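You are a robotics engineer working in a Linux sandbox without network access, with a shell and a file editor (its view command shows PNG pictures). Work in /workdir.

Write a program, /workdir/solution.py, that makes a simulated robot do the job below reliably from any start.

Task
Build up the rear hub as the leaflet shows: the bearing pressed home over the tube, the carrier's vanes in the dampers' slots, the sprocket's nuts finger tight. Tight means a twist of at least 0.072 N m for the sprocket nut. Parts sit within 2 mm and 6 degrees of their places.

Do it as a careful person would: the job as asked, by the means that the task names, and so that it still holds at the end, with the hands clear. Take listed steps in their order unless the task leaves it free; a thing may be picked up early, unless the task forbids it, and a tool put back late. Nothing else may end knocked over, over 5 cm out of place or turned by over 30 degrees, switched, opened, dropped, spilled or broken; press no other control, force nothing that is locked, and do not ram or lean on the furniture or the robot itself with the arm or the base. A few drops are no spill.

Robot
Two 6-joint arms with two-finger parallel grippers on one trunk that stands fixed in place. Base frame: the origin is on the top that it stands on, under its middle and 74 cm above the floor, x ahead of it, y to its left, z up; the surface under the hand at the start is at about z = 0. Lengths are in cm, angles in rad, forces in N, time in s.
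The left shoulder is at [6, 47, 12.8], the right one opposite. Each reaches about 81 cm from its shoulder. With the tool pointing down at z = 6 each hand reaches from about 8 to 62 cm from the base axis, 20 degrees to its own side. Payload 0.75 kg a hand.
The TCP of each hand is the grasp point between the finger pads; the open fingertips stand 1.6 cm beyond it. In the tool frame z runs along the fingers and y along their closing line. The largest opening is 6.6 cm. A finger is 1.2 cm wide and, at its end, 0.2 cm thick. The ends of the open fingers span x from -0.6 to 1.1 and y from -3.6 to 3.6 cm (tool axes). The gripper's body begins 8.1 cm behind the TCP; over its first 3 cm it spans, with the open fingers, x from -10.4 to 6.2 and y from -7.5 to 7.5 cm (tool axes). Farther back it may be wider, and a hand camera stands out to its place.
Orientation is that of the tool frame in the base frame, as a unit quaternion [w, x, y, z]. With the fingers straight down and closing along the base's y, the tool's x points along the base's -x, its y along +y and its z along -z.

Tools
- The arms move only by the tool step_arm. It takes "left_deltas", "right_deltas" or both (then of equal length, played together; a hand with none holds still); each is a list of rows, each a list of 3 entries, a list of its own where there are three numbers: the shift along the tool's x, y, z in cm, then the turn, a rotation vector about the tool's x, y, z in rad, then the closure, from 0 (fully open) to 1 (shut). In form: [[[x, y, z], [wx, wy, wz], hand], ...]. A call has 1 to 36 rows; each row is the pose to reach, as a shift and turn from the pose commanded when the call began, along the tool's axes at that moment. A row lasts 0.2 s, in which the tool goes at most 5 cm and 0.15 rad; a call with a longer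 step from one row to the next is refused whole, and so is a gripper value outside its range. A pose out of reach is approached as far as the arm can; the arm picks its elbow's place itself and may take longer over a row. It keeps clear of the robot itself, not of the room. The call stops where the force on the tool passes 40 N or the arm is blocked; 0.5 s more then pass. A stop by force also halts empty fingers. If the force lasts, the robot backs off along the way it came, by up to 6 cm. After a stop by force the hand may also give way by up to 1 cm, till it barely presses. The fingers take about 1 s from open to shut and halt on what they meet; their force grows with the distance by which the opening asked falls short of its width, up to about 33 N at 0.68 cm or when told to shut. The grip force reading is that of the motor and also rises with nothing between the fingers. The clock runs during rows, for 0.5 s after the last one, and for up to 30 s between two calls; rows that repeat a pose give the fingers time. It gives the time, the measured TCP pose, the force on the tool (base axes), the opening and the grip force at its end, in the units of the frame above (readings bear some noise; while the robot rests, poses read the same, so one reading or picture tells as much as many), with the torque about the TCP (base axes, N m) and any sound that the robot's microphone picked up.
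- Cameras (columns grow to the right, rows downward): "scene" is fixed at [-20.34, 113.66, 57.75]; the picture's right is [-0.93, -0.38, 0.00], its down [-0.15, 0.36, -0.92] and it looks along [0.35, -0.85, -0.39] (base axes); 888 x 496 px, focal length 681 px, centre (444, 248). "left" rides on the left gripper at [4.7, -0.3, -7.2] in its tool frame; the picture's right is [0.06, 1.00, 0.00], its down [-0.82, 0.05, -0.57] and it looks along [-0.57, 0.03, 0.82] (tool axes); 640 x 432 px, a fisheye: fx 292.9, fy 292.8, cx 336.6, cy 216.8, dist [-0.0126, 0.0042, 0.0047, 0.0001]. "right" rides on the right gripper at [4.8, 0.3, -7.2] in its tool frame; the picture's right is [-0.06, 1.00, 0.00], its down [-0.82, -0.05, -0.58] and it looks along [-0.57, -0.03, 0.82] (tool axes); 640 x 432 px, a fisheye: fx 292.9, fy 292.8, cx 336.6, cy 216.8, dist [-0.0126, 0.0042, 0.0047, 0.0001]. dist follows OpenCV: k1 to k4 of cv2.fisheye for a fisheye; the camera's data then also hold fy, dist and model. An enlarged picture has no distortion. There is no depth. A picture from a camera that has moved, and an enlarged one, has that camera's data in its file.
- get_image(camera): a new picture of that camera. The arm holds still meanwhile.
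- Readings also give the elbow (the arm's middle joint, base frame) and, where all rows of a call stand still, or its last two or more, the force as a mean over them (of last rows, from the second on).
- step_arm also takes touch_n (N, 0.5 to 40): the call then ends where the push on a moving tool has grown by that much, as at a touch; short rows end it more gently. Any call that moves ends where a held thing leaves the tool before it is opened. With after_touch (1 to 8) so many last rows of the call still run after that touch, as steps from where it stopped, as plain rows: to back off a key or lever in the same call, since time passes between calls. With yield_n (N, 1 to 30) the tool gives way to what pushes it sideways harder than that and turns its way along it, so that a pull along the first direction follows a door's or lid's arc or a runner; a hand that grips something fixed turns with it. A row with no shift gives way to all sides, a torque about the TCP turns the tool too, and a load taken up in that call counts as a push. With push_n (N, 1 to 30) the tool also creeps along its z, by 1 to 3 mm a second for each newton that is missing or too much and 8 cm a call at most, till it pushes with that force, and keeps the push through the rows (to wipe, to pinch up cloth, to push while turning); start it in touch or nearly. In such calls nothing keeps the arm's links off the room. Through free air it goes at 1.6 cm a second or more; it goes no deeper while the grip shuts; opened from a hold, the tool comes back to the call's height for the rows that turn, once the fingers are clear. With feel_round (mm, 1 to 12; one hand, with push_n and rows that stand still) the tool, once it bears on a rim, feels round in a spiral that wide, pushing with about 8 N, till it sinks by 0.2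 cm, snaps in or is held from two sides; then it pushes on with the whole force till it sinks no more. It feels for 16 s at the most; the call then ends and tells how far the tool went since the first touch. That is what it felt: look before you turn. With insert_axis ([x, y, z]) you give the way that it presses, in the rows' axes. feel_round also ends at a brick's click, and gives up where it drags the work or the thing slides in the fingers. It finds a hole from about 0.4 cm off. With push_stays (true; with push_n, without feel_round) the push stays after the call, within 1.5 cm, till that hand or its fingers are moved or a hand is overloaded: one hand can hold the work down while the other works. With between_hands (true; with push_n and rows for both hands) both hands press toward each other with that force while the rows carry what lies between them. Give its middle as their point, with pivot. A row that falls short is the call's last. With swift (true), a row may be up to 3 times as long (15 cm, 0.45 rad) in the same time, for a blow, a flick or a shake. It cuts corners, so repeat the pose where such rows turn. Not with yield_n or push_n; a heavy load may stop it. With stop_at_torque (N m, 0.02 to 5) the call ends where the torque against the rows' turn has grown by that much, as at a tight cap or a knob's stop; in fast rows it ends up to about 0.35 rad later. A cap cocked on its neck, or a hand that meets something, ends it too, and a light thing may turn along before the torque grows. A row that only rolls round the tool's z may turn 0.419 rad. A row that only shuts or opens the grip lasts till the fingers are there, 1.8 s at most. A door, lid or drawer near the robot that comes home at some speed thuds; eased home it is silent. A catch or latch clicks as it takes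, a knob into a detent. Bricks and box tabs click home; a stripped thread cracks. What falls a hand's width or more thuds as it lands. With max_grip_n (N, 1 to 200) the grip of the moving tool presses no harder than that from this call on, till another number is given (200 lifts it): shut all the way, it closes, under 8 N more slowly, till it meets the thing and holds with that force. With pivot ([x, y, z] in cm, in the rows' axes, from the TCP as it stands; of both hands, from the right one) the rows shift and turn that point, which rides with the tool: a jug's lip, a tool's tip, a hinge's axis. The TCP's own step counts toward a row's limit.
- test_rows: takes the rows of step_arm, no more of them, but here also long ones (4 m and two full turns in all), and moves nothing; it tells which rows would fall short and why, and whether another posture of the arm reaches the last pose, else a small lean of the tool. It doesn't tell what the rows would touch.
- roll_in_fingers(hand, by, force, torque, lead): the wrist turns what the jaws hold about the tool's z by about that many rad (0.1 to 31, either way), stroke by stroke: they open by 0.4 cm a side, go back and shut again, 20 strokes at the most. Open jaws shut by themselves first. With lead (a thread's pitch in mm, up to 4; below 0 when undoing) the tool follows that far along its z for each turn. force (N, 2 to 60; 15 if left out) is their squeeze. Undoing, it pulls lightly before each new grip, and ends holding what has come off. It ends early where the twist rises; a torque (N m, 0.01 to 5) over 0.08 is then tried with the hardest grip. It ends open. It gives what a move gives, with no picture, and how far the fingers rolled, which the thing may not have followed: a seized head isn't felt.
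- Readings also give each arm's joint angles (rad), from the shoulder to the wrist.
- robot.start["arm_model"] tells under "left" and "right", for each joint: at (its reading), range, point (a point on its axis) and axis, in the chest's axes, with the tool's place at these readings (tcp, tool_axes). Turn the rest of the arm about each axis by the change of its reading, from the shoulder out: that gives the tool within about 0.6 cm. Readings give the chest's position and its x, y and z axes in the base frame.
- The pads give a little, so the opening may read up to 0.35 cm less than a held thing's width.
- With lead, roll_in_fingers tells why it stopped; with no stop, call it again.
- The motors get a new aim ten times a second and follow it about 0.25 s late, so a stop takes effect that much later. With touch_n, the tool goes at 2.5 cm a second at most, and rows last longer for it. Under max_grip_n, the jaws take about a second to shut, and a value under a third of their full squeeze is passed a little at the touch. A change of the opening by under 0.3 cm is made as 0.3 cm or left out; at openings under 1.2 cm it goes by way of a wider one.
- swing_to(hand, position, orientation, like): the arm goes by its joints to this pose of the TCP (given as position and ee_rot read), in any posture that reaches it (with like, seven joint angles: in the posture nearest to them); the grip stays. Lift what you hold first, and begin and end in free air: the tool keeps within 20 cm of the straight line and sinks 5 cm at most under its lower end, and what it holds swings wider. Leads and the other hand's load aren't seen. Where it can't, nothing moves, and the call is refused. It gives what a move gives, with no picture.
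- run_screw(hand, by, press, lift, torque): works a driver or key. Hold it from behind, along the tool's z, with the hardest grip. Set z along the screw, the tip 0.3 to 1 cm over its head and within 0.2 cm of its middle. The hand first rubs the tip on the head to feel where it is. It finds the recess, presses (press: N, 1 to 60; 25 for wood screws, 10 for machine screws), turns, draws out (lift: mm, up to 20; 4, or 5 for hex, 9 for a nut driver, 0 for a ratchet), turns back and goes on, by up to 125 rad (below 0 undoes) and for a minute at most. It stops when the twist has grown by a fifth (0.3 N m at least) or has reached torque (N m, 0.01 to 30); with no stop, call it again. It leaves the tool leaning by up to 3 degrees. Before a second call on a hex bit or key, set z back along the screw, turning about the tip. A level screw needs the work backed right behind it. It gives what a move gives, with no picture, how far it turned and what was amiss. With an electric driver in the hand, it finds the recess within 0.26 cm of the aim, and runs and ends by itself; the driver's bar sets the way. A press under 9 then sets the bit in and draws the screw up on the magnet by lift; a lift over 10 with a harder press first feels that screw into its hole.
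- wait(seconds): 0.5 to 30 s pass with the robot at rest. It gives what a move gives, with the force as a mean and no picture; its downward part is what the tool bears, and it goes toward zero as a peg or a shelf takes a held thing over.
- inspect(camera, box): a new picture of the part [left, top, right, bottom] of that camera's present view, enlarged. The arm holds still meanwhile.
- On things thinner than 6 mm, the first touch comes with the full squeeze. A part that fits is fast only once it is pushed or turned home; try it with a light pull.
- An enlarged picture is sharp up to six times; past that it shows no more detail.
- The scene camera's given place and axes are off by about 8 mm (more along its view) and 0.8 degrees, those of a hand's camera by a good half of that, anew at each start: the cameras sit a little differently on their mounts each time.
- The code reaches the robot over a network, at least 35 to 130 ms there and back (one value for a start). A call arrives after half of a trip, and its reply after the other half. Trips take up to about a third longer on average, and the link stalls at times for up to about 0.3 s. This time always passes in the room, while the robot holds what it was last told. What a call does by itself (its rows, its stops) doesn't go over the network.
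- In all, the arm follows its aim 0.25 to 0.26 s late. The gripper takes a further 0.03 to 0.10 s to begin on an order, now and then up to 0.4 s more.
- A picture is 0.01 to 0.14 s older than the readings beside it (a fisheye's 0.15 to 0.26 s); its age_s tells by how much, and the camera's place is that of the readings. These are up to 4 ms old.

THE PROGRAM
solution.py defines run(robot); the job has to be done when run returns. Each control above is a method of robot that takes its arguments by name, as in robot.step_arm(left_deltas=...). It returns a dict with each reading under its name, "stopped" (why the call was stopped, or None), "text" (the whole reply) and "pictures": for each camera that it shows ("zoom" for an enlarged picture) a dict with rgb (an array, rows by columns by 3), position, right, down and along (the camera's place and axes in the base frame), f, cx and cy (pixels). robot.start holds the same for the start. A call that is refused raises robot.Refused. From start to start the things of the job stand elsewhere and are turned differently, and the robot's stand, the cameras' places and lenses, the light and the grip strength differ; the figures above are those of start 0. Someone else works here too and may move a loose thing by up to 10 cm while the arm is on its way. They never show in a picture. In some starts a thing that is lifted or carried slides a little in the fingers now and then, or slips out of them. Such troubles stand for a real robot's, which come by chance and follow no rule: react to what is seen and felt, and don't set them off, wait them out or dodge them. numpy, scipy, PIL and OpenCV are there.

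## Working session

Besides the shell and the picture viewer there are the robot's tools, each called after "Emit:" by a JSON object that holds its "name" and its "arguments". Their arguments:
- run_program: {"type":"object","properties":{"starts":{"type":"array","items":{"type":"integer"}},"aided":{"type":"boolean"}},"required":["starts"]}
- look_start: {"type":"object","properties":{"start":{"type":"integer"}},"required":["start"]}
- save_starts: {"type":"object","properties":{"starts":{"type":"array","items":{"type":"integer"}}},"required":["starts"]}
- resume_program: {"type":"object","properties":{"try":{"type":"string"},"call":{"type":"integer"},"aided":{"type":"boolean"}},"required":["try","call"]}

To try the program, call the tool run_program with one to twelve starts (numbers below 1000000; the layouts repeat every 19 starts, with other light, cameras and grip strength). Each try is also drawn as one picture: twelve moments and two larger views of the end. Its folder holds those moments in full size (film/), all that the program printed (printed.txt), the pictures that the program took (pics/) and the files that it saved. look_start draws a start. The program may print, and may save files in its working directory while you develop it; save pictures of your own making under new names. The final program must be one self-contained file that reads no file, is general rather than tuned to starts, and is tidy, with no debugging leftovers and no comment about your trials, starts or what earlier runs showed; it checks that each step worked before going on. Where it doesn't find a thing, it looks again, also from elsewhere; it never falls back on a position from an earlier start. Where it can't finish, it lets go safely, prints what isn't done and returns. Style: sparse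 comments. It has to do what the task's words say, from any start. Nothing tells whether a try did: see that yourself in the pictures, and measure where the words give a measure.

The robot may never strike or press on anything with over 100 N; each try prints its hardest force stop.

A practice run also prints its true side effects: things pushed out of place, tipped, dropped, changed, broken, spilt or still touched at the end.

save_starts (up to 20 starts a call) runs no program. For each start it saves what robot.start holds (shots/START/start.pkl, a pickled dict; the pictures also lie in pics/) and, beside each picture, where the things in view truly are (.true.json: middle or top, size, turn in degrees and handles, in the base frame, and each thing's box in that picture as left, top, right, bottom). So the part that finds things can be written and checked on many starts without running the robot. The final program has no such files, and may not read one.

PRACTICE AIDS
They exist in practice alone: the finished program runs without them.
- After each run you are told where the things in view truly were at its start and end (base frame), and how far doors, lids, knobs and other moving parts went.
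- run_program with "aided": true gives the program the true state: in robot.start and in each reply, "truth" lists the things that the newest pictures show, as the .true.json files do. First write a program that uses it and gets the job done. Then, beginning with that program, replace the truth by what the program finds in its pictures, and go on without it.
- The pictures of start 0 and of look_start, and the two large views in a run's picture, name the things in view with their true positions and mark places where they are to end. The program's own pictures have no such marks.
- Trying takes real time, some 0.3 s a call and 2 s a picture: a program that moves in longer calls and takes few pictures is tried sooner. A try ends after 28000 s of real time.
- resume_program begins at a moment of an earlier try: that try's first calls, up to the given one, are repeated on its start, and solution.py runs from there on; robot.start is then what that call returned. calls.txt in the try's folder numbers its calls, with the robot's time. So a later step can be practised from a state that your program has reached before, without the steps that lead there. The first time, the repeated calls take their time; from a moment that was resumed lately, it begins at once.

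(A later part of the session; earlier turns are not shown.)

```bash
cd /workdir && cat src/a_geom.py src/b_view.py
```

```text
"""Builds up a rear hub: tube, bearing, four dampers, carrier, sprocket, four nuts. Lengths in cm."""
from collections import Counter
from contextlib import suppress
from functools import cache, cached_property

import cv2
import numpy as np
from scipy import ndimage, sparse
from scipy.optimize import least_squares
from scipy.spatial.transform import Rotation

PI, UP = np.pi, np.array([0.0, 0.0, 1.0])
norm, inv = np.linalg.norm, np.linalg.inv


# ---------------------------------------------------------------- geometry

def rot(vector):
    return cv2.Rodrigues(np.array(vector, float))[0]


def unit(vectors):
    return vectors / (norm(vectors, axis=-1, keepdims=True) + 1e-12)


def tipping(up, most=PI):
    """The shortest turn that takes the z axis to a direction, or so much of it."""
    return rot(unit(np.array([-up[1], up[0] + 1e-9, 0])) * min(np.arctan2(norm(up[:2]), up[2]), most))


def rotvec(R):
    return Rotation.from_matrix(R[:3, :3]).as_rotvec()


def frame(p=(0, 0, 0), R=None):
    T = np.eye(4)
    T[:3, 3] = p
    if R is not None:
        T[:3, :3] = R
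    return T


def upright(x=0.0, y=0.0, z=0.0, yaw=0.0):
    return frame((x, y, z), rot((0, 0, yaw)))


def nudge(d):
    return frame(d[3:], rot(d[:3]))


def offset(A, B):
    """Turn and shift that take frame A to frame B, in A's axes."""
    D = inv(A) @ B
    return np.r_[rotvec(D), D[:3, 3]]


def put(T, points):
    return np.asarray(points, float) @ T[:3, :3].T + T[:3, 3]


def wrap(angle, period=2 * PI):
    return (angle + period / 2) % period - period / 2


def heading(T):
    return np.arctan2(T[1, 0], T[0, 0])


def tilt(T):
    return np.arccos(min(1.0, T[2, 2]))


def levelled(T, z=None):
    return upright(T[0, 3], T[1, 3], T[2, 3] if z is None else z, heading(T))


def apart(A, B):
    return norm(A[:2, 3] - B[:2, 3])


def polar(r, angle):
    return np.array([r * np.cos(angle), r * np.sin(angle)])


def off_segment(points, a, b):
    """How far points of the plane lie from the segment a-b."""
    d = b - a
    t = np.clip(((points - a) * d).sum(-1) / ((d * d).sum(-1) + 1e-9), 0, 1)
    return norm(points - a - t[..., None] * d, axis=-1)


def motions(T):
    """Takes a small turn and shift given in a frame at T to the same motion in the frame that T is given in."""
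    R = T[:3, :3]
    return np.block([[R, np.zeros((3, 3))], [np.cross(T[:3, 3], R.T).T, R]])


def raised(T, dz, along=UP):
    return frame(dz * along) @ T


def at_height(T, z):
    return raised(T, z - T[2, 3])


def turned(T, n):
    return [T @ upright(yaw=2 * PI * k / n) for k in range(n)]


# ---------------------------------------------------------------- shapes of the parts

def arc(r, z, n, centre=(0, 0), span=PI):
    a = ((np.arange(n) + 0.5) / n * 2 - 1) * span
    return np.c_[centre[0] + r * np.cos(a), centre[1] + r * np.sin(a), 0 * a + z, -np.sin(a), np.cos(a), 0 * a]


def drum(r, height, centre=(0, 0)):
    return np.vstack([arc(r, z, 16, centre)[:, :3] for z in (0, height)])


def line(a, b, n):
    a, b = np.array(a, float), np.array(b, float)
    along = a + ((np.arange(n) + 0.5) / n)[:, None] * (b - a)
    return np.c_[along, np.tile((b - a) / norm(b - a), (n, 1))]


def around(edges, n, first=0.0):
    E = np.vstack(edges)
    turns = [rot((0, 0, first + 2 * PI * i / n)) for i in range(n)]
    return [np.c_[E[:, :3] @ R.T, E[:, 3:] @ R.T] for R in turns]


def edge_kind(tangents):
    """Which of eight directions an edge runs in."""
    return np.rint(np.arctan2(tangents[..., 1], tangents[..., 0]) / PI * 8 + 4).astype(int) % 8


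def even_directions(n):
    z, a = 1 - (2 * np.arange(n) + 1) / n, np.arange(n) * PI * (3 - 5 ** 0.5)
    return np.c_[(np.sqrt(1 - z * z) * polar(1, a)).T, z]


DIRECTIONS = even_directions(400)


class Shape:
    """Edge samples (place, tangent), cylinders along z that show by their outline, and maps of the top and the
    underside. Fold 0 is round; a reversible shape is the same upside down."""
    CELL, VOXEL = 0.04, 0.1

    def __init__(self, name, fold, radius, height, edges, top=lambda x, y, r: 0 * r, under=lambda x, y, r: 0 * r,
                 posts=(), turns=1, reversible=False):
        self.name, self.fold, self.radius, self.height, self.reversible = name, fold, radius, height, reversible
        self.middle, self.extent = np.array([0, 0, height / 2]), np.hypot(radius, height / 2)
        self.edges, self.posts, self.grain = np.vstack(edges), posts, max(self.extent / 9, 0.14)
        self.box = abs(self.edges[:, :2]).max(0)
        self.turns = np.arange(turns) * 2 * PI / max(fold, 1) / turns
        self.half = int(radius / self.CELL) + 6
        x, y = np.meshgrid(*[np.arange(-self.half, self.half + 1) * self.CELL] * 2, indexing='ij')
        self.top = cv2.erode(top(x, y, np.hypot(x, y)).astype(np.float32), None)
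        self.under = cv2.dilate(under(x, y, np.hypot(x, y)).astype(np.float32), None)
        plan = self.showing(np.array([0, 0, 60]))
        self.level, self.detail = np.percentile(plan[:, 2], 65), len(plan)

    def samples(self, eye):
        edges = [self.edges]
        for centre, r, z0, z1, n in self.posts:
            d = eye[:2] - centre
            if norm(d) > 1.5 * r:
                for side in (-1, 1):
                    xy = centre + polar(r, np.arctan2(d[1], d[0]) + side * np.arccos(r / norm(d)))
                    edges.append(line((*xy, z0), (*xy, z1), n))
        return np.vstack(edges)

    def contains(self, P, skin=0.0):
        i, j = np.moveaxis(np.clip(np.rint(P[..., :2] / self.CELL).astype(int) + self.half, 0, 2 * self.half), -1, 0)
        return (P[..., 2] < self.top[i, j] - skin) & (P[..., 2] > self.under[i, j] + skin)

    def hides(self, points, eye):
        ray = unit(eye - points)
        faces = ((0, self.height) - points[:, 2:]) / (ray[:, 2:] + 1e-9)
        nearest = ((self.middle - points) * ray).sum(1)
        first = np.maximum(np.maximum(faces.min(1), nearest - self.extent), 0.12)
        last = np.maximum(np.minimum(faces.max(1), nearest + self.extent), first)
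        t = first[:, None] + (last - first)[:, None] * np.linspace(0, 1, 28) ** 1.5
        return self.contains(points[:, None] + ray[:, None] * t[..., None], 0.07).any(1)

    def showing(self, eye):
        E = self.samples(eye)
        return E[~self.hides(E[:, :3], eye)]

    @cached_property
    def aspects(self):
        """For each of the DIRECTIONS, evenly spread samples of the edges that show from there, about the middle."""
        aspects = []
        for direction in DIRECTIONS:
            E, plane = self.showing(self.middle + 25 * direction) - np.r_[self.middle, 0, 0, 0], tipping(direction)[:, :2]
            keys = np.c_[np.rint(E[:, :3] @ plane / self.grain), edge_kind(E[:, 3:] @ plane) // 2]
            distinct = np.unique(keys, axis=0, return_index=True)[1]
            aspects.append(E[distinct[np.linspace(0, len(distinct) - 1, 80).astype(int)]])
        return np.array(aspects)

    @cached_property
    def attitudes(self):
        """Rotations that cover every way the shape can lie."""
        ups = DIRECTIONS[DIRECTIONS[:, 2] > -0.05] if self.reversible else DIRECTIONS
        return np.array([tipping(up) @ rot((0, 0, turn)) for up in ups for turn in self.turns[::1 + (len(self.turns) > 3)]])

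    @cached_property
    def distances(self):
        across, along = (np.arange(-n, n + 1) * self.VOXEL for n in (np.array([self.radius, self.height / 2]) + 0.3) // self.VOXEL)
        solid = self.contains(np.stack(np.meshgrid(across, across, along, indexing='ij'), -1) + self.middle)
        return (ndimage.distance_transform_edt(~solid) - ndimage.distance_transform_edt(solid) + solid - 0.5) * self.VOXEL

    def gap(self, points):
        """How far points lie outside the shape; below zero, inside it."""
        half = np.array(self.distances.shape) // 2
        cells = (points - self.middle) / self.VOXEL
        within = np.clip(cells, -half, half)
        near = ndimage.map_coordinates(self.distances, (within + half).T, order=1)
        beyond = norm(cells - within, axis=1) * self.VOXEL
        return np.where(beyond > 0, np.hypot(near, beyond), near)


BOSS_TOP, SEAT, RIM, POCKET, STAND_TOP = 7.05, 5.85, 6.0, 4.6, 2.2
PLATE, STEP, STUD_TOP, BOLT_CIRCLE = 2.3, 3.1, 4.4, 4.5
STUDS = [polar(BOLT_CIRCLE, PI / 4 + k * PI / 2) for k in range(4)]
CARRIER_SEAT, NUT_FLATS, NUT_TRAVEL, THREAD_LEAD, DAMPER_AXIS = 5.4, 1.2, 0.75, 0.125, 3.85
DAMPER_BLOCK = np.array([(-1.36, 0.5), (1.87, 0.5), (1.6, 1.82), (1.03, 3.0), (0.42, 3.8), (-1.83, 1.56)])


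def off_stud(x, y):
    return np.hypot(abs(x) - STUDS[0][0], abs(y) - STUDS[0][1])


def make_hub():
    edges = [arc(6.4, RIM, 72), arc(5.79, RIM, 72), arc(2.4, BOSS_TOP, 40), arc(1.95, BOSS_TOP, 36),
             arc(0.945, 5.7, 24), arc(1.1, SEAT, 16), arc(1.88, SEAT, 20), arc(7.2, 4.41, 72), arc(5.79, POCKET, 40)]
    edges += around([line((2.6, s, 5.94), (5.6, s, 5.94), 8) for s in (-0.245, 0.245)], 4, PI / 4)
    edges += around([arc(0.16, 4.41, 4, (6.82, 0))], 20)

    def relief(x, y, r):
        rib = np.minimum(abs(x - y), abs(x + y)) < 0.35
        return np.select([r < 0.95, r < 1.9, r < 2.4, (r < 5.8) & rib, r < 5.8, r < 6.4, r < 7.2],
                         [1, SEAT, BOSS_TOP, 5.95, POCKET, RIM, 4.4], 0)
    return Shape('hub', 4, 7.2, BOSS_TOP, edges, relief, turns=12)


def make_tube():
    edges = [arc(r, 2.4 + end * z, n) for r, z, n in ((0.595, 2.4, 24), (0.725, 2.4, 16), (0.825, 2.3, 24)) for end in (-1, 1)]
    return Shape('tube', 0, 0.825, 4.8, edges, lambda x, y, r: ((r > 0.6) & (r < 0.825)) * 4.72,
                 posts=[(np.zeros(2), 0.825, 0.2, 4.6, 16)], reversible=True)


def make_bearing():
    rings = ((1.545, 0.6, 48), (0.888, 0.6, 36), (1.84, 0.52, 36), (0.595, 0.51, 20))
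    edges = [arc(r, 0.6 + face * z, n) for r, z, n in rings for face in (-1, 1)]
    return Shape('bearing', 0, 1.85, 1.2, edges, lambda x, y, r: ((r > 0.6) & (r < 1.85)) * 1.15,
                 posts=[(np.zeros(2), 1.84, 0.15, 1.05, 4)], reversible=True)


def make_damper():
    edges = []
    sides = list(zip(DAMPER_BLOCK, np.roll(DAMPER_BLOCK, -1, 0)))
    for flip in ((1, 1), (1, -1)):
        for a, b in sides:
            trim = 0.15 * (b - a) / norm(b - a)
            edges += [line((*(a + trim) * flip, z), (*(b - trim) * flip, z), int(norm(b - a) * 3.5) + 1)
                      for z in ((2.33,) if a[1] == b[1] else (0.06, 2.33))]
            edges.append(line((*a * flip, 0.2), (*a * flip, 2.2), 4))
    edges += [line((x, -0.45, 0.06), (x, 0.45, 0.06), 6) for x in (-1.05, 1.5)]

    def relief(x, y, r):
        block = np.all([(b[0] - a[0]) * (abs(y) - a[1]) > (b[1] - a[1]) * (x - a[0]) for a, b in sides], 0)
        return np.select([block, (abs(y) < 0.6) & (x > -1.05) & (x < 1.5)], [2.35, 0.4], 0)
    return Shape('damper', 1, 3.9, 2.4, edges, relief, turns=48)


def make_carrier():
    edges = [arc(6.4, PLATE - 0.1, 90), arc(6.4, 0.63, 72), arc(2.71, STEP, 32), arc(2.85, PLATE + 0.02, 32),
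             arc(1.7, 4.6, 32), arc(1.8, STEP, 24), arc(0.63, 4.6, 24)]
    edges += [arc(r, z, 12, c) for c in STUDS for r, z in ((0.29, STUD_TOP), (0.39, PLATE))]
    vane = [line((2.95, y, z), (5.25, y, z), 7) for y in (-0.39, 0.39) for z in (0.03, 1.7)]
    vane += [line((x, -0.3, 0.03), (x, 0.3, 0.03), 2) for x in (2.85, 5.35)]
    edges += around(vane, 4) + [arc(5.7, 0.6, 72), arc(5.7, 1.7, 40), arc(0.62, 1.7, 20)]
    posts = [(c, 0.39, PLATE + 0.1, STUD_TOP - 0.15, 9) for c in STUDS] + [(np.zeros(2), 1.8, STEP, 4.5, 5)]

    def relief(x, y, r):
        return np.select([r < 0.63, r < 1.8, r < 2.85, off_stud(x, y) < 0.39, r < 6.4],
                         [2, 4.55, STEP - 0.05, STUD_TOP - 0.05, PLATE - 0.05], 0)

    def under(x, y, r):
        return np.select([(np.minimum(abs(x), abs(y)) < 0.4) & (r > 2.85) & (r < 5.35), r > 5.7], [0, 0.6], 1.7)
    return Shape('carrier', 4, 6.4, 4.6, edges, relief, under, posts, turns=12)


def make_sprocket():
    edges, w = [], 0.417
    for z, n in ((0.6, 2), (0.0, 1)):
        window = [arc(4.03, z, 4 * n, span=w), arc(5.98, z, 6 * n, span=w)]
        window += [line((*polar(4.1, s), z), (*polar(5.9, s), z), 3 * n) for s in (-w, w)]
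        edges += [arc(2.895, z, 24 * n)] + around(window, 4) + [arc(0.455, z, 6 * n, c) for c in STUDS]
    edges += around([line((7.21, 0.29 * s, 0.6), (7.55, 0.11 * s, 0.6), 1) for s in (-1, 1)], 36)
    edges += around([line((6.905, -0.05, 0.6), (6.905, 0.05, 0.6), 1)], 36, PI / 36)

    def relief(x, y, r):
        a = np.arctan2(y, x)
        window = (abs(wrap(a, PI / 2)) < w) & (r > 4.03) & (r < 5.98)
        rim = 6.9 + 0.7 * np.clip(1.15 - abs(wrap(a, PI / 18)) / 0.062, 0, 1)
        return ((r > 2.9) & (r < rim) & ~window & (off_stud(x, y) > 0.455)) * 0.6
    return Shape('sprocket', 4, 7.6, 0.6, edges, relief, turns=20, reversible=True)


def make_nut():
    edges = [arc(0.428, 1.04, 30), arc(0.41, 0, 20), arc(0.845, 0.18, 26), arc(0.845, 0.02, 20)]
    edges += around([line((0.65, -0.32, 1.04), (0.65, 0.32, 1.04), 6), line((0.65, 0.375, 0.3), (0.65, 0.375, 1), 4)], 6)

    def relief(x, y, r):
        return np.select([r < 0.43, r * np.cos(wrap(np.arctan2(y, x), PI / 3)) < 0.65, r < 0.85], [0, 1.05, 0.2], 0)
    return Shape('nut', 6, 0.85, 1.05, edges, relief, turns=3)


def make_stand():
    edges = [line((-5, y, z), (5, y, z), 16) for y in (2.9, 4.3) for z in (0, STAND_TOP)]
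    edges += [line((x, 2.9, z), (x, 4.3, z), 3) for x in (-5, 5) for z in (0, STAND_TOP)]
    edges += [line((0.95, -2.9, 0.7), (0.95, 2.9, 0.7), 20)]

    def relief(x, y, r):
        return np.select([(abs(x) < 5) & (abs(abs(y) - 3.6) < 0.7), (abs(x) < 0.95) & (abs(y) < 3)], [STAND_TOP, 0.7], 0)
    return Shape('stand', 2, 6.7, STAND_TOP, around(edges, 2), relief)


def make_leaflet():
    def at(slope, y):
        return -9.65 + 0.5 * slope, y, 0.5 + 0.866 * slope
    edges = [line(at(s, -21), at(s, 21), 40) for s in (0, 29.7)] + [line(at(0, y), at(29.7, y), 30) for y in (-21, 21)]
    edges += [line(at(s, -20), at(s, 20), 20) for s in (9.7, 18.3)]
    edges += [line(at(1.15, y), at(26.75, y), 15) for y in (-6.65, 6.65)]
    return Shape('leaflet', 1, 1, 26.5, edges)


HUB, TUBE, BEARING, DAMPER = make_hub(), make_tube(), make_bearing(), make_damper()
CARRIER, SPROCKET, NUT = make_carrier(), make_sprocket(), make_nut()
STAND, LEAFLET = make_stand(), make_leaflet()


# ---------------------------------------------------------------- pictures

class View:
    """One picture. Poses in it are in the camera's frame; `told` is where the camera is said to be."""

    def __init__(self, picture):
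        self.size = np.array(picture['rgb'].shape[1::-1])
        self.f = np.array([picture['f'], picture.get('fy', picture['f'])])
        self.centre = np.array([picture['cx'], picture['cy']]) - 0.5
        self.dist = picture['dist'] if picture.get('model') == 'fisheye' else None
        U, _, V = np.linalg.svd(np.array([picture['right'], picture['down'], picture['along']]).T)
        self.told = self.pose = frame(picture['position'], U @ V)
        tone = np.sqrt(picture['rgb'].astype(np.float32))
        tone = cv2.GaussianBlur(tone * float(180 / max(np.percentile(tone[::8, ::8], 75), 6)), (0, 0), 0.9)
        self.marked = (cv2.Sobel(tone, -1, 1, 0) ** 2 + cv2.Sobel(tone, -1, 0, 1) ** 2).sum(2) > 60 ** 2
        self.tone, self.free = (100 * tone).astype(np.uint16), np.ones(tone.shape[:2], np.uint8)
        if self.dist is not None:
            v, u = np.indices(self.free.shape)
            self.free[np.hypot(u - self.centre[0], v - self.centre[1]) > 1.06 * self.f[0]] = 0

    def pixels(self, P):
        if self.dist is None:
            return P[..., :2] / np.maximum(P[..., 2:], 0.1) * self.f + self.centre
        r = norm(P[..., :2], axis=-1, keepdims=True) + 1e-9
        theta = np.minimum(np.arctan2(r, P[..., 2:]), 1.5)
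        return P[..., :2] / r * theta * np.polyval([*self.dist[::-1], 1], theta ** 2) * self.f + self.centre

    def rays(self, uv):
        xy = (np.asarray(uv, float) - self.centre) / self.f
        if self.dist is not None:
            r = theta = norm(xy, axis=-1, keepdims=True) + 1e-9
            for _ in range(4):
                theta = r / np.polyval([*self.dist[::-1], 1], theta ** 2)
            return np.concatenate([xy / r * np.sin(theta), np.cos(theta)], -1)
        return np.concatenate([xy, np.ones_like(xy[..., :1])], -1)

    def shows(self, uv):
        i = np.clip(np.rint(uv).astype(int), 0, self.size - 1)
        return (uv > 3).all(-1) & (uv < self.size - 4).all(-1) & (self.free[i[..., 1], i[..., 0]] > 0)

    def area(self, points, margin=0):
        """The pixels that the hull of these points covers."""
        mask, points = np.zeros_like(self.free), points[points[:, 2] > 0.5]
        if len(points) > 2:
            hull = cv2.convexHull(np.clip(self.pixels(points), -3000, 3000).astype(np.int32))
            cv2.fillConvexPoly(mask, hull, 1)
            cv2.polylines(mask, [hull], True, 1, 2 * margin + 1)
        return mask > 0

    def block(self, points):
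        self.free[self.area(points, 3)] = 0

    def rule_out(self, shape, C, others):
        """Masks the edges of a known shape, so that no other can claim them."""
        E = self.unhidden(shape, C, shape.samples(inv(C)[:3, 3]), others)
        dashes = put(C, E[:, None, :3] + E[:, None, 3:] * np.array([[-1], [1]]) * min(0.3, shape.radius / 8))
        cv2.polylines(self.free, np.rint(self.pixels(dashes)).clip(-3000, 3000).astype(np.int32), False, 0, 3)

    def marks(self, points):
        """How many pixels of sharp edges show within the hull of these points; the bare table has next to none."""
        return int((self.area(points) & self.marked & (self.free > 0)).sum())

    def busy(self, points, radius):
        """Whether sharp edges show within a radius of each of these points of the base frame."""
        P = put(inv(self.pose), points)
        uv = self.pixels(P)
        u, v = np.clip(uv.astype(int), 0, self.size - 1).T
        away = cv2.distanceTransform((~self.marked | (self.free == 0)).astype(np.uint8), cv2.DIST_L2, 3)
        return self.shows(uv) & (away[v, u] * P[:, 2] < radius * self.f[0])

    def clues(self, z, step, least):
        """The squares of a level grid in which the picture shows something."""
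        rays = self.rays(np.argwhere(self.marked & (self.free > 0))[:, ::-1]) @ self.pose[:3, :3].T
        rays, eye = rays[rays[:, 2] < -0.6 * norm(rays, axis=1)], self.pose[:3, 3]
        squares = np.rint((eye[:2] + rays[:, :2] * (z - eye[2]) / rays[:, 2:]) / step) @ (1, 1j)
        squares, counts = np.unique(squares, return_counts=True)
        return [(s.real * step, s.imag * step) for s in squares[counts >= least]]

    @staticmethod
    def unhidden(shape, C, E, others):
        for other, D in [(shape, C), *others]:
            E = E[~other.hides(put(inv(D) @ C, E[:, :3]), inv(D)[:3, 3])]
        return E

    def outline(self, shape, C, others=()):
        """The visible edge samples of a shape at C: places on the shape, pixels, unit normals."""
        E = shape.samples(inv(C)[:3, 3])
        E = self.unhidden(shape, C, E[self.shows(self.pixels(put(C, E[:, :3])))], others)
        uv = self.pixels(put(C, E[:, :3]))
        t = self.pixels(put(C, E[:, :3] + 0.01 * E[:, 3:])) - uv
        t /= norm(t, axis=1)[:, None] + 1e-12
        return E[:, :3], uv, t[:, ::-1] * (-1, 1)

    def edges(self, uv, normal, reach):
        """For each sample, how far along its normal the likeliest edge lies, and how strong it is."""
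        k = np.arange(-int(2 * reach + 2), int(2 * reach + 2) + 1.0)
        profile = 0
        for side in (-1.5, 0, 1.5):
            q = uv[:, None] + normal[:, None] * k[:, None] + side * normal[:, None, ::-1] * (1, -1)
            profile = profile + cv2.remap(self.tone, q.astype(np.float32), None, cv2.INTER_LINEAR,
                                          borderMode=cv2.BORDER_REPLICATE) / np.float32(300)
        g = norm(profile[:, 2:] - profile[:, :-2], axis=2)
        a, b, c, k = g[:, :-2], g[:, 1:-1], g[:, 2:], k[2:-2]
        merit = np.minimum(b, 25) ** 0.7 * ((b > a) & (b >= c)) * np.exp(-0.5 * (k / reach) ** 2)
        i, j = np.arange(len(g)), merit.argmax(1)
        a, b, c = a[i, j], b[i, j], c[i, j]
        shift = k[j] + np.clip(0.5 * (a - c) / np.minimum(a - 2 * b + c, -1e-6), -1, 1)
        return shift, np.clip((b - 3) / 9, 0, 1) * (merit[i, j] > 0)

    def measure(self, shape, C, others, reach):
        """For each sample that shows: how it moves with a turn and shift of the shape, and its edge's offset and strength."""
        P, uv, normal = self.outline(shape, C, others)
        if not len(P):
            return np.zeros((0, 8))
        g = np.stack([((self.pixels(put(C, P + 0.01 * e)) - uv) * normal).sum(1) / 0.01 for e in np.eye(3)], 1)
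        return np.column_stack([np.cross(P, g), g, *self.edges(uv, normal, reach)])

    def fit(self, shape, C, sigma, others=(), reaches=(7, 5, 3, 2, 1.5)):
        return settle(lambda D, reach: self.measure(shape, D, others, reach), C, sigma, reaches)

    def seek(self, shape, C, spread, turns=(0.0,), others=(), count=2):
        """The likeliest poses within `spread` of C, found by sliding the outline over the picture seen square on."""
        eye = inv(C)[:3, 3]
        cell = max(min(0.2, shape.radius / 11), norm(eye) / self.f[0], spread / 170)
        n, outlines = int(np.ceil(spread / cell)), []
        for turn in turns:
            T = upright(yaw=turn)
            E = self.unhidden(shape, C @ T, shape.samples(put(inv(T), eye)), others)
            ends = [put(T, P) - eye for P in (E[:, :3], E[:, :3] + 0.01 * E[:, 3:])]
            a, b = (eye[:2] + P[:, :2] * (shape.level - eye[2]) / np.minimum(P[:, 2:], -1) for P in ends)
            near = norm(a, axis=1) < shape.radius + 2 * shape.height + 3
            outlines.append(np.c_[edge_kind(b - a), np.rint(a / cell).astype(int)][near])
        m = max(abs(outline[:, 1:]).max(initial=1) for outline in outlines)
        maps = self.edge_maps(C @ upright(z=shape.level), cell, n + m)
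        votes = np.zeros((len(turns), 2 * n + 1, 2 * n + 1), np.float32)
        for tally, outline in zip(votes, outlines):
            for kind, u, v in outline + (0, m, m):
                tally += maps[kind, v:v + 2 * n + 1, u:u + 2 * n + 1]
            tally /= len(outline) + 5
        best, found = votes.max(0), []
        for _ in range(count):
            v, u = np.unravel_index(best.argmax(), best.shape)
            found.append(C @ upright((u - n) * cell, (v - n) * cell, 0, turns[votes[:, v, u].argmax()]))
            cv2.circle(best, (int(u), int(v)), max(3, int(min(spread / 5, shape.radius / 2) / cell)), -1e6, -1)
        return found

    def votes(self, shape, spots):
        """How well the edges of a shape show, for each of its attitudes (rows) and each spot for its middle (columns)."""
        spots = put(inv(self.pose), spots)
        centre = (spots.min(0) + spots.max(0)) / 2
        C, distance = frame(centre, tipping(-centre)), norm(centre)

        def cells(P):
            return np.rint(P[..., :2] / (1 - P[..., 2:] / distance) / shape.grain).astype(int)
        R = (self.pose @ C)[:3, :3].T @ shape.attitudes
        E = shape.aspects[(R[:, 2] @ DIRECTIONS.T).argmax(1)]
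        outlines, along = cells(E[..., :3] @ R.transpose(0, 2, 1)), E[..., 3:] @ R.transpose(0, 2, 1)
        places, which = np.unique(cells(put(inv(C), spots)), axis=0, return_inverse=True)
        m, n = abs(outlines).max(), abs(places).max()
        maps = self.edge_maps(C, shape.grain, n + m, 3)
        patches = np.array([maps[:, v:v + 2 * m + 1, u:u + 2 * m + 1].ravel() for u, v in places + n], np.float32)
        index = np.ravel_multi_index((edge_kind(along), outlines[..., 1] + m, outlines[..., 0] + m), (8, 2 * m + 1, 2 * m + 1))
        picks = sparse.csr_matrix((np.ones(index.size, np.float32), index.ravel(), np.arange(len(R) + 1) * index.shape[1]),
                                  (len(R), patches.shape[1]))
        return (picks @ (100 * patches.T)).astype(np.int16)[:, which.ravel()]

    def edge_maps(self, C, cell, n, fine=1):
        """How clearly an edge of each of eight directions shows, over a square of the plane of C."""
        size = (2 * n + 1) * fine
        steps = (np.arange(2 * size) + 0.5 - size) * cell / fine / 2
        uv = self.pixels(C[:3, 3] + steps[:, None, None] * C[:3, 1] + steps[:, None] * C[:3, 0]).astype(np.float32)
        flat, free = (cv2.resize(cv2.remap(image, uv, None, cv2.INTER_LINEAR), (size, size), interpolation=cv2.INTER_AREA)
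                      for image in (self.tone, self.free.astype(np.float32)))
        gx, gy = cv2.Sobel(flat, cv2.CV_32F, 1, 0) / 800, cv2.Sobel(flat, cv2.CV_32F, 0, 1) / 800
        xx, xy, yy = (gx * gx).sum(2), (gx * gy).sum(2), (gy * gy).sum(2)
        power = np.array([xx * c * c + 2 * xy * c * s + yy * s * s for c, s in polar(1, np.arange(8) * PI / 8).T.tolist()])
        top = power.max(0) + 1e-6
        maps = (power / top) ** 2 / (1 + 5 / np.sqrt(top)) * (free > 0.99)
        maps = maps.reshape(8, 2 * n + 1, fine, 2 * n + 1, fine).max((2, 4))
        return np.array([cv2.GaussianBlur(m, (0, 0), 0.7) for m in maps - 0.7 * maps.mean(0)])


class Match:
    def __init__(self, pose, score, samples, info):
        self.pose, self.score, self.samples, self.info = pose, score, samples, info


def settle(measure, expected, sigma, reaches):
    """Settles a shape's edges on those of the pictures, with `expected` +- `sigma` as what is known before."""
    sigma = np.diag(sigma) if np.ndim(sigma) == 1 else sigma
    pose, prior = expected, inv(sigma @ sigma.T)
    for reach in reaches:
        rows = measure(pose, reach)
        if len(rows) < 12:
            return Match(pose, 0.0, 0, prior * 0)
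        J, shift, strength, step, known = rows[:, :6], rows[:, 6], rows[:, 7], np.zeros(6), offset(pose, expected)
        for scale in (1.0, 0.6, 0.35, 0.3):
            w = strength / (1 + ((shift - J @ step) / (scale * reach)) ** 2) / (0.25 + 0.004 * len(rows))
            info = J.T @ (J * w[:, None])
            step = np.linalg.solve(info + prior, J.T @ (w * shift) + prior @ known)
        pose = pose @ nudge(step)
    agree = strength * np.exp(-0.5 * ((shift - J @ step) / 0.9) ** 2)
    return Match(pose, float(agree.mean()), len(rows), info)
```

```bash
cd /workdir && cat src/c_kin.py src/d_arm.py src/e_cal.py src/g_grips.py
```

```text
# ---------------------------------------------------------------- the arms
# A "hand" frame has its origin between the fingertips, z up along the fingers, x away from the camera.

TIP = frame((0, 0, 1.6), np.diag([-1.0, 1.0, -1.0]))


def about_y(a):
    c, s = np.cos(a), np.sin(a)
    return np.array([[c, 0, s], [0, 1, 0], [-s, 0, c]])


def about_z(a):
    c, s = np.cos(a), np.sin(a)
    return np.array([[c, -s, 0], [s, c, 0], [0, 0, 1]])


def leaning(angle, towards=0.0):
    """The fingers point that far from straight down, towards a heading."""
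    return frame(R=about_z(towards) @ about_y(-angle) @ about_z(-towards))


def finger_edges(width):
    edges = []
    for s in (-1, 1):
        y = width / 2 - 0.01
        edges += [line((-0.72, s * y, 0), (0.08, s * y, 0), 10),
                  line((0.216, s * (y + 0.01), 0.1), (1.453, s * (y + 0.357), 3.5), 24),
                  line((-0.861, s * (y + 0.259), 0.2), (-1.323, s * (y + 1.273), 2.5), 20)]
    return Shape('fingers', 1, 1.5, 0.0, edges)


def finger_body(width, side):
    corners = [(-0.9, 0, 0), (0.2, 0, 0), (-0.9, 0.2, 0), (0.2, 0.2, 0), (2.2, 0.55, 5.5), (-1.3, 0.3, 2.5),
               (-1.4, 1.35, 2.5), (-1.9, 2.9, 5.5), (-1.9, 0.55, 5.5), (2.2, 3.5, 5.5)]
    return (np.array(corners) + (0, width / 2, 0)) * (1, side, 1)


class Linkage:
    """Joints: waist, upper arm from upright, elbow, forearm roll, wrist bend, wrist roll."""
    LOW = np.array([-2.9, -1.2, 0.5, -1.5, 0.25, -2.85])
    HIGH = np.array([2.9, 1.35, 2.85, 1.5, 2.13, 2.85])

    def __init__(self, model, chest):
        points = np.array(model['point'])
        self.shoulder = points[1] + chest
        self.upper, self.fore = norm(points[3] - points[1]), norm(points[5] - points[3])
        self.palm = norm(model['tcp'] - points[5]) + TIP[2, 3]

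    def hand(self, q):
        waist = about_z(q[0])
        fore = waist @ about_y(q[1] + q[2])
        R = fore @ about_z(q[3]) @ about_y(q[4]) @ about_z(q[5])
        p = self.upper * (waist @ about_y(q[1]))[:, 2] + self.fore * fore[:, 2] + self.palm * R[:, 2]
        return frame(self.shoulder + p, R @ TIP[:3, :3])

    def joints(self, H):
        w = H[:3, 3] + self.palm * H[:3, 2] - self.shoulder
        a, b = self.upper, self.fore
        elbow = np.arccos(np.clip((w @ w - a * a - b * b) / (2 * a * b), -1, 1))
        waist = np.arctan2(w[1], w[0])
        upper = np.arctan2(norm(w[:2]), w[2]) - np.arctan2(b * np.sin(elbow), a + b * np.cos(elbow))
        R = (about_z(waist) @ about_y(upper + elbow)).T @ H[:3, :3] @ TIP[:3, :3]
        return np.array([waist, upper, elbow, np.arctan2(R[1, 2], R[0, 2]), np.arccos(np.clip(R[2, 2], -1, 1)),
                         np.arctan2(R[2, 1], -R[2, 0])])

    def course(self, H):
        """Bearing, range and height from the shoulder, then lean and twist: blends of these stay in reach."""
        d = H[:3, 3] - self.shoulder
        bearing = np.arctan2(d[1], d[0])
        R = about_z(-bearing) @ H[:3, :3]
        lean = np.array([-R[1, 2], R[0, 2], 0]) / np.sinc(tilt(R) / PI)
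        return np.array([bearing, norm(d[:2]), d[2], lean[0], lean[1], heading(rot(-lean) @ R)])

    def on_course(self, c):
        return frame(self.shoulder + (*polar(c[1], c[0]), c[2]), about_z(c[0]) @ rot((c[3], c[4], 0)) @ about_z(c[5]))


class Hitch(Exception):
    """Something didn't go as planned, and the step has to be tried afresh."""


class Unclear(Hitch):
    """A picture doesn't show how a part sits in the fingers."""


class Missing(Hitch):
    """A search of the whole table has not found a part."""


class Arm:
    """One arm, steered by where its hand truly is: the joints' zero errors and their play are allowed for."""
    PLAY = np.array([2.5, 12, 7.5, 2, 2, 2]) / 1000
    STIFFNESS = np.array([400, 370, 250, 100, 100, 100])
    OPEN = 6.6

    def __init__(self, robot, side):
        self.robot, self.side = robot, side
        self.links = Linkage(robot.start['arm_model'][side], robot.start['chest position'])
        self.zero, self.slack, self.closure = np.zeros(6), np.zeros(6), 0.0
        self.load = self.grip = self.held = None
        self.parked, self.sounds = False, ''
        self.note(robot.start)
        self.lens = View(robot.start['pictures'][side])
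        self.mount = self.nominal_mount = inv(self.hand) @ self.lens.told
        self.finger_matches = []

    def note(self, reply):
        w, x, y, z = reply[self.side + '_ee_rot']
        tool = frame(reply[self.side + '_position'], Rotation.from_quat([x, y, z, w]).as_matrix())
        self.q = self.links.joints(tool @ TIP)
        self.width, self.push = reply[self.side + '_width'], reply[self.side + '_contact_force'][2]
        self.twist, self.stopped = reply[self.side + '_moment'][2], reply.get('stopped')
        self.sounds += str(reply.get('heard') or '')

    @property
    def hand(self):
        return self.links.hand(self.q + self.zero)

    @property
    def height(self):
        return self.hand[2, 3]

    @property
    def hold(self):
        """The grip as it is now, with any sliding of the load."""
        return Grip(inv(self.held), self.grip.width, self.grip.opening)

    def camera(self, q):
        return self.links.hand(q + self.zero) @ self.mount

    def reaches(self, H):
        q = self.links.joints(H) - self.zero
        return bool(((q > self.links.LOW) & (q < self.links.HIGH)).all())

    def bearing(self, T):
        return np.arctan2(*(T[:2, 3] - self.links.shoulder[:2])[::-1])

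    def span(self, T):
        return norm(T[:2, 3] - self.links.shoulder[:2])

    def aloft(self, inward, span, lean=0.0):
        """A pose high over the table, swung that far from straight ahead towards the other arm."""
        return self.links.on_course([-np.sign(self.links.shoulder[1]) * inward, span, 11.5, 0, -lean, 0])

    def path(self, start, goal, pace):
        a, b = self.links.course(start), self.links.course(goal)
        d = b - a
        travel = norm([d[0] * max(a[1], b[1]), d[1], d[2]])
        turn = norm(d[3:5]) + abs(d[0] + d[5])
        n = max(travel / pace, turn / 0.13)
        ramp = np.r_[0.35, 0.7] if n > 3 else np.zeros(0)
        steps = np.r_[ramp, np.ones(int(np.ceil(max(n - 2 * ramp.sum(), 1)))), ramp[::-1]]
        return [self.links.on_course(a + d * t) for t in np.cumsum(steps) / steps.sum()]

    def send(self, rows, may_stop=False, **options):
        rows = [[list(map(float, r[3:])), list(map(float, r[:3])), float(self.closure)] for r in rows]
        self.note(self.robot.step_arm(**{self.side + '_deltas': rows}, **options))
        if self.stopped:
            self.slack = np.zeros(6)
        if self.load and self.width < max(self.grip.width - 0.6, self.grip.width / 2):
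            lost, self.load = self.load, None
            lost.lose(self.hand @ self.held)
            raise Hitch(f'the {lost.shape.name} slipped out of the fingers')
        if self.stopped and not may_stop:
            raise Hitch(self.stopped)

    def follow(self, poses, hold=1):
        """Plays hand poses as rows, each joint being led by its play in the direction that it moves."""
        poses = list(poses)
        while poses:
            before = latest = self.q
            slack, rows = self.slack, []
            origin = last = self.links.hand(before + slack) @ TIP
            while poses and len(rows) < 28:
                aim = self.links.joints(poses.pop(0)) - self.zero
                moves = abs(aim - latest) > self.PLAY / 5 + 0.0005
                slack, latest = np.where(moves, np.sign(aim - latest) * self.PLAY, slack), np.where(moves, aim, latest)
                step = offset(last, self.links.hand(aim + slack) @ TIP)
                n = int(max(norm(step[:3]) / 0.145, norm(step[3:]) / 4.7)) + 1
                rows += [offset(origin, last @ nudge(step * (k + 1) / n)) for k in range(n)]
                last = last @ nudge(step)
            self.send((rows + rows[-1:] * hold)[:36])
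            moved = abs(self.q - before) > 0.003
            self.slack = np.where(moved, slack, np.clip(aim + slack - self.q, -self.PLAY, self.PLAY))

    def move(self, *goals, pace=4.0, hold=1):
        poses = [self.hand]
        for goal in goals:
            poses += self.path(poses[-1], goal, pace)
        self.follow(poses[1:], hold)

    def rise(self, dz, pace=1.5, along=UP):
        self.move(raised(self.hand, dz, along), pace=pace)

    def line_up(self, goal, point=(0, 0, 0), along=UP):
        """Comes down to just over the goal, so that every large joint ends turning one way, and trims the rest."""
        self.move(frame((*polar(0.65, self.bearing(goal) + PI / 2), 0)) @ raised(goal, 2.6, along), pace=3, hold=0)
        self.move(raised(goal, 1.7, along), raised(goal, 0.7, along), pace=0.5)
        for trims in range(7):
            H = self.hand
            here = put(H, point)
            over = here[2] - put(goal, point)[2]
            miss = put(raised(goal, over, along), point) - here
            if norm(miss) < 0.05 and over < 0.45 or trims == 6:
                break
            bend = np.clip(miss[:2] @ polar(1, self.bearing(H)), -0.15, 0.15) / self.links.palm
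            trimmed = frame(here + miss) @ leaning(bend, self.bearing(H)) @ frame(-here) @ H
            self.move(raised(trimmed, -0.4 * max(over, 0), along), pace=0.5)
        if norm(miss) > 0.25:
            raise Hitch('the hand does not get to its place')

    def lower(self, z, step=0.45, along=UP):
        """Goes down to a height in short steps, and stops early where it touches something."""
        least = self.push
        for _ in range(int((self.height - z) / step) + 6):
            left = self.height - z
            if left < 0.08 or self.push > least + 3.5:
                return
            least = min(least + 0.7, self.push)
            self.rise(-min(step, left - 0.1 * (left > 0.4)), 0.4, along)

    def bear(self, force, rows):
        """Leads the joints by as much as they give under a straight downward push of this force."""
        before, slack, tip = self.q, self.slack, self.links.hand(self.q)[2, 3]
        levers = np.array([tip - self.links.hand(before + 1e-4 * e)[2, 3] for e in np.eye(6)]) * 100
        lead = force * levers / self.STIFFNESS
        origin = self.links.hand(before + slack) @ TIP
        aims = [before + slack + (lead - slack) * min(k / rows, 1) for k in range(1, rows + 3)]
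        self.send([offset(origin, self.links.hand(aim) @ TIP) for aim in aims], may_stop=True)
        if not self.stopped:
            self.slack = lead + before - self.q

    def drag(self, goal):
        """Works the hand level to a place, against the friction of what it grips, and lets go."""
        for _ in range(3):
            H = self.hand
            rest = (goal - H)[:3, 3] * (1, 1, 0)
            if norm(rest) < 0.5:
                break
            parts = np.linspace(0, 1, min(int(norm(rest) / 0.7) + 2, 35))
            aims = [self.links.joints(frame(t * rest) @ H) - self.zero + self.slack for t in (*parts[1:], 1)]
            origin = self.links.hand(self.q + self.slack) @ TIP
            self.send([offset(origin, self.links.hand(aim) @ TIP) for aim in aims])
            self.slack = aims[-1] - self.q
        before = self.q
        self.jaws(self.grip.opening)
        self.slack += before - self.q
        self.bear(0, 3)

    def ease(self, goal):
        """Takes the weight of what the hand grips, sets it down at a pose close by, and lets go."""
        self.bear(-6.5, 3)
        self.slack = np.zeros(6)
        for _ in range(3):
            self.move(raised(goal, 0.22), pace=0.5)
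            if apart(goal, self.hand) < 0.05:
                break
        self.move(goal, pace=0.5)
        self.jaws(self.grip.opening)

    def feel_round(self):
        """Bearing lightly on a rim, circles till the held part sinks."""
        down = -(self.hand @ TIP)[2, :3]
        self.send([np.zeros(6)] * 2, may_stop=True, push_n=5, feel_round=3, insert_axis=down.tolist())

    def roll(self, angle, pace, sink=0.0, **options):
        n = int(abs(angle) / pace) + 1
        self.send([np.r_[0, 0, angle, 0, 0, sink] * min(k / n, 1) for k in range(1, n + 3)], **options)

    def set_opening(self, width):
        self.closure = np.clip(1 - width / self.OPEN, 0, 1)

    def jaws(self, width):
        self.set_opening(width)
        self.send([np.zeros(6)])

    def look(self, points=None, box=(176, 0, 496, 320)):
        """An enlarged picture, of these places if any are given, with the fingers masked."""
        if points is not None:
            uv = self.lens.pixels(put(inv(self.camera(self.q)), points))
            low, high = uv.min(0), uv.max(0)
            half = np.clip((high - low).max() / 2, 54, 214)
            middle = np.clip((low + high) / 2, half, self.lens.size - half)
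            box = [*(middle - half), *(middle + half)]
        view = View(self.robot.inspect(camera=self.side, box=[int(v) for v in box])['pictures']['zoom'])
        view.arm, view.q, view.pose = self, self.q, self.camera(self.q)
        view.load = self.load and (self.load.shape, inv(self.mount) @ self.held)
        for side in (-1, 1) if self.finger_matches else ():
            view.block(put(inv(self.mount), finger_body(self.width, side)))
        return view

    def find_mount(self):
        """Finds how the camera sits on the hand from pictures of the fingers."""
        views = []
        for width in (1.0, 3.6, self.OPEN):
            self.jaws(width)
            views.append((self.look(box=(186, 70, 486, 370)), finger_edges(self.width)))
        view, shape = views[1]
        starts = [C for depth in (-1.4, -0.7, 0, 0.7, 1.4)
                  for C in view.seek(shape, frame((0, 0, depth)) @ inv(self.nominal_mount), 1.6)]
        tries = [[v.fit(s, C, [0.015] * 3 + [0.5] * 3, reaches=(12, 8, 5, 3, 2, 1.5)) for v, s in views]
                 for C in starts]
        best = max(tries, key=lambda matches: sum(m.score for m in matches))
        if min(m.score for m in best) < 0.45:
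            raise Hitch('the fingers do not show clearly')
        info = sum(m.info for m in best) + np.diag([4e3] * 3 + [1] * 3)
        pull = sum(m.info @ offset(best[1].pose, m.pose) for m in best)
        self.mount, self.finger_matches = inv(best[1].pose @ nudge(np.linalg.solve(info, pull))), best


def weight(info, turn, shift):
    """Root of a match's information, capped by what the shapes and the arm's model are good for."""
    covariance = inv(info + 1e-6 * np.eye(6)) + np.diag([turn ** 2] * 3 + [shift ** 2] * 3)
    return np.linalg.cholesky(inv(covariance)).T


def calibrate(arms, sightings):
    """Finds the joints' zero errors and the cameras' mounts from (view, thing, match) of things at rest.

    Returns the sightings that agree with the result."""
    things = list({id(t): t for _, t, _ in sightings}.values())
    rests = [t.pose for t in things]
    usual = np.r_[0.012, 0.005, 0.005, 0.045, 0.045, 0.045, [0.009] * 3, 0.5, 0.5, 1.0]
    weights = [weight(m.info, 0.002, 0.03) for _, _, m in sightings]
    finger_weights = [[weight(m.info, 0.003, 0.03) for m in arm.finger_matches] for arm in arms]

    def misfit(x):
        out = []
        for arm, own, roots in zip(arms, x[:12 * len(arms)].reshape(-1, 12), finger_weights):
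            arm.zero, arm.mount = own[:6], arm.nominal_mount @ nudge(own[6:])
            out += [own / usual] + [W @ offset(m.pose, inv(arm.mount)) for m, W in zip(arm.finger_matches, roots)]
        for thing, rest, own in zip(things, rests, x[12 * len(arms):].reshape(-1, 3)):
            thing.pose = rest @ upright(own[0], own[1], 0, own[2])
        for (view, thing, match), W in zip(sightings, weights):
            miss = offset(match.pose, inv(view.arm.camera(view.q)) @ thing.pose)
            miss[2] = wrap(miss[2], 2 * PI / thing.shape.fold)
            out.append(W @ miss)
        return np.concatenate(out)

    x = np.concatenate([np.r_[arm.zero, offset(arm.nominal_mount, arm.mount)] for arm in arms]
                       + [np.zeros(3 * len(things))])
    x = least_squares(misfit, x, loss='soft_l1', x_scale='jac', max_nfev=25).x
    x = least_squares(misfit, x, loss='cauchy', f_scale=2.5, x_scale='jac', max_nfev=15).x
    misses = norm(misfit(x)[-6 * len(sightings):].reshape(-1, 6), axis=1)
    return [sighting for sighting, miss in zip(sightings, misses) if miss < 9]


# ---------------------------------------------------------------- handling

RAIL = np.array([(x, y, h) for x in (-3.2, 2.4) for y in (-7.5, -3.7, 0, 3.7, 7.5) for h in (8, 10.5)])
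HOUSING = np.array([(-6.4, y, h) for y in (-1.2, 1.2) for h in (7.7, 10.3)]
                   + [(x, y, h) for x in (6, 11.5) for y in (-2.3, 2.3) for h in (9.7, 15.5)]
                   + [(x, y, h) for x in (-3.3, 3.3) for y in (-3.3, 3.3) for h in (16, 24)])
FINGER = np.array([(x, y, h) for h in (0, 0.3, 0.7, 1.2, 1.8, 2.6, 3.6, 4.8, 6) for y in (0.1 * h, 0.2 + 0.48 * h)
                   for x in (-min(0.75 + 0.6 * h, 0.85 + 0.22 * h), -0.3, 0.13 + 0.38 * h)])


def hand_points(width):
    finger = FINGER + (0, width / 2, 0)
    return np.vstack([RAIL, HOUSING, finger, finger * (1, -1, 1)])


def slant(H):
    """The way up, per unit of height, that keeps between the open fingers."""
    along = UP - H[:3, 1] * H[2, 1]
    return along / max(along[2], 0.3)


class Grip:
    """A way to hold a part: the hand's pose in the part's frame, the width held and the opening to come with."""

    def __init__(self, pose, width, opening, cost=0.0):
        self.pose, self.width, self.opening, self.cost = pose, width, opening, cost


@cache
def upright_grips(shape):
    """Grips on a standing part that also serve for fitting it."""
    jaws = {
        TUBE: [(upright(z=3.4), 1.55, 3.4, 0)],
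        BEARING: [(upright(z=0.55), 3.55, 5.2, 0)],
        DAMPER: [entry for s in (-1, 1) for flip in (0, PI) for entry in (
            (upright(-0.14, 1.72 * s, 1.55, 0.443 * s + PI / 2 + flip), 2.98, 4.8, 0),
            (upright(0.42, 2.15 * s, 1.7, flip), 3.05, 3.8, 3))],
        CARRIER: [(upright(z=3.35, yaw=k * PI / 12), 3.47, 5.0, 0) for k in range(6)],
        SPROCKET: [(upright(3.46, 0, 0.2, s * PI / 2), 1.12, 2.0, 0) for s in (-1, 1)],
        NUT: [(upright(z=0.42, yaw=PI / 2), NUT_FLATS, 2.8, 0)],
        HUB: [(upright(z=6.2, yaw=k * PI / 12), 4.7, 6.4, 0) for k in range(6)]
        + [(upright(6.1, 0, 5.1, s * PI / 2), 0.55, 2.2, 3) for s in (-1, 1)],
    }[shape]
    return [Grip(T @ leaning(lean) @ frame((0.2 if shape is NUT else 0.25, 0, 0)), width, opening, cost + 4 * abs(lean))
            for T, width, opening, cost in jaws for lean in (0, 0.15, -0.15, 0.3, -0.3, 0.5, -0.5, 0.7)]


@cache
def all_round_grips(shape):
    """Grips from every side, for a part that lies askew."""
    def faces(x, y, z):
        return frame((x, y, z), rot((PI / 2, 0, 0)))
    jaws = {
        TUBE: [(upright(z=z), 1.55, 0) for z in (1.1, 2.4, 3.7)] + [(faces(0, 0, 2.4), 4.7, 3)],
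        BEARING: [(upright(z=0.6), 3.55, 0), (faces(1.2, 0, 0.6), 1.1, 2)],
        DAMPER: [entry for s in (-1, 1) for entry in (
            (upright(-0.14, 1.72 * s, 1.5, 0.443 * s + PI / 2), 2.98, 0), (upright(0.42, 2.15 * s, 1.5), 3.05, 2),
            (faces(0.1, 1.7 * s, 1.2), 2.3, 1), (faces(0.4, 2.7 * s, 1.2), 2.3, 2))],
        CARRIER: [(upright(z=3.9, yaw=k * PI / 12), 3.47, 0) for k in range(6)]
        + [(upright(3.5, 0, 0.6), 0.7, 3), (faces(4.2, 4.2, 1.45), 1.6, 3), (faces(5.5, 2.3, 1.45), 1.6, 3)],
        SPROCKET: [(upright(3.46, 0, 0.3, PI / 2), 1.12, 0), (faces(6.4, 0, 0.3), 0.5, 3), (faces(4.3, 4.3, 0.3), 0.5, 3)],
        NUT: [(upright(z=0.7, yaw=PI / 2), NUT_FLATS, 0), (upright(z=0.45), 1.55, 1), (upright(z=0.2, yaw=PI / 2), 1.6, 2),
              (faces(0, 0, 0.52), 0.95, 2)],
    }[shape]
    grips = [Grip(T @ leaning(lean) @ upright(0, 0, -depth, flip) @ frame((0.28, 0, 0)), width, width + gape,
                  cost + 2 * (0.6 - depth) + 1.5 * (1.4 - gape))
             for T, width, cost in jaws for lean in np.arange(24) * PI / 12 for flip in (0, PI)
             for depth in (0.6, 0.25, -0.1) for gape in (1.4, 0.8)]
    return [grip for grip in grips if shape.gap(put(grip.pose, hand_points(grip.width + 0.15))).min() > -0.06
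            and shape.gap(put(grip.pose, hand_points(grip.opening))).min() > 0.15]
```

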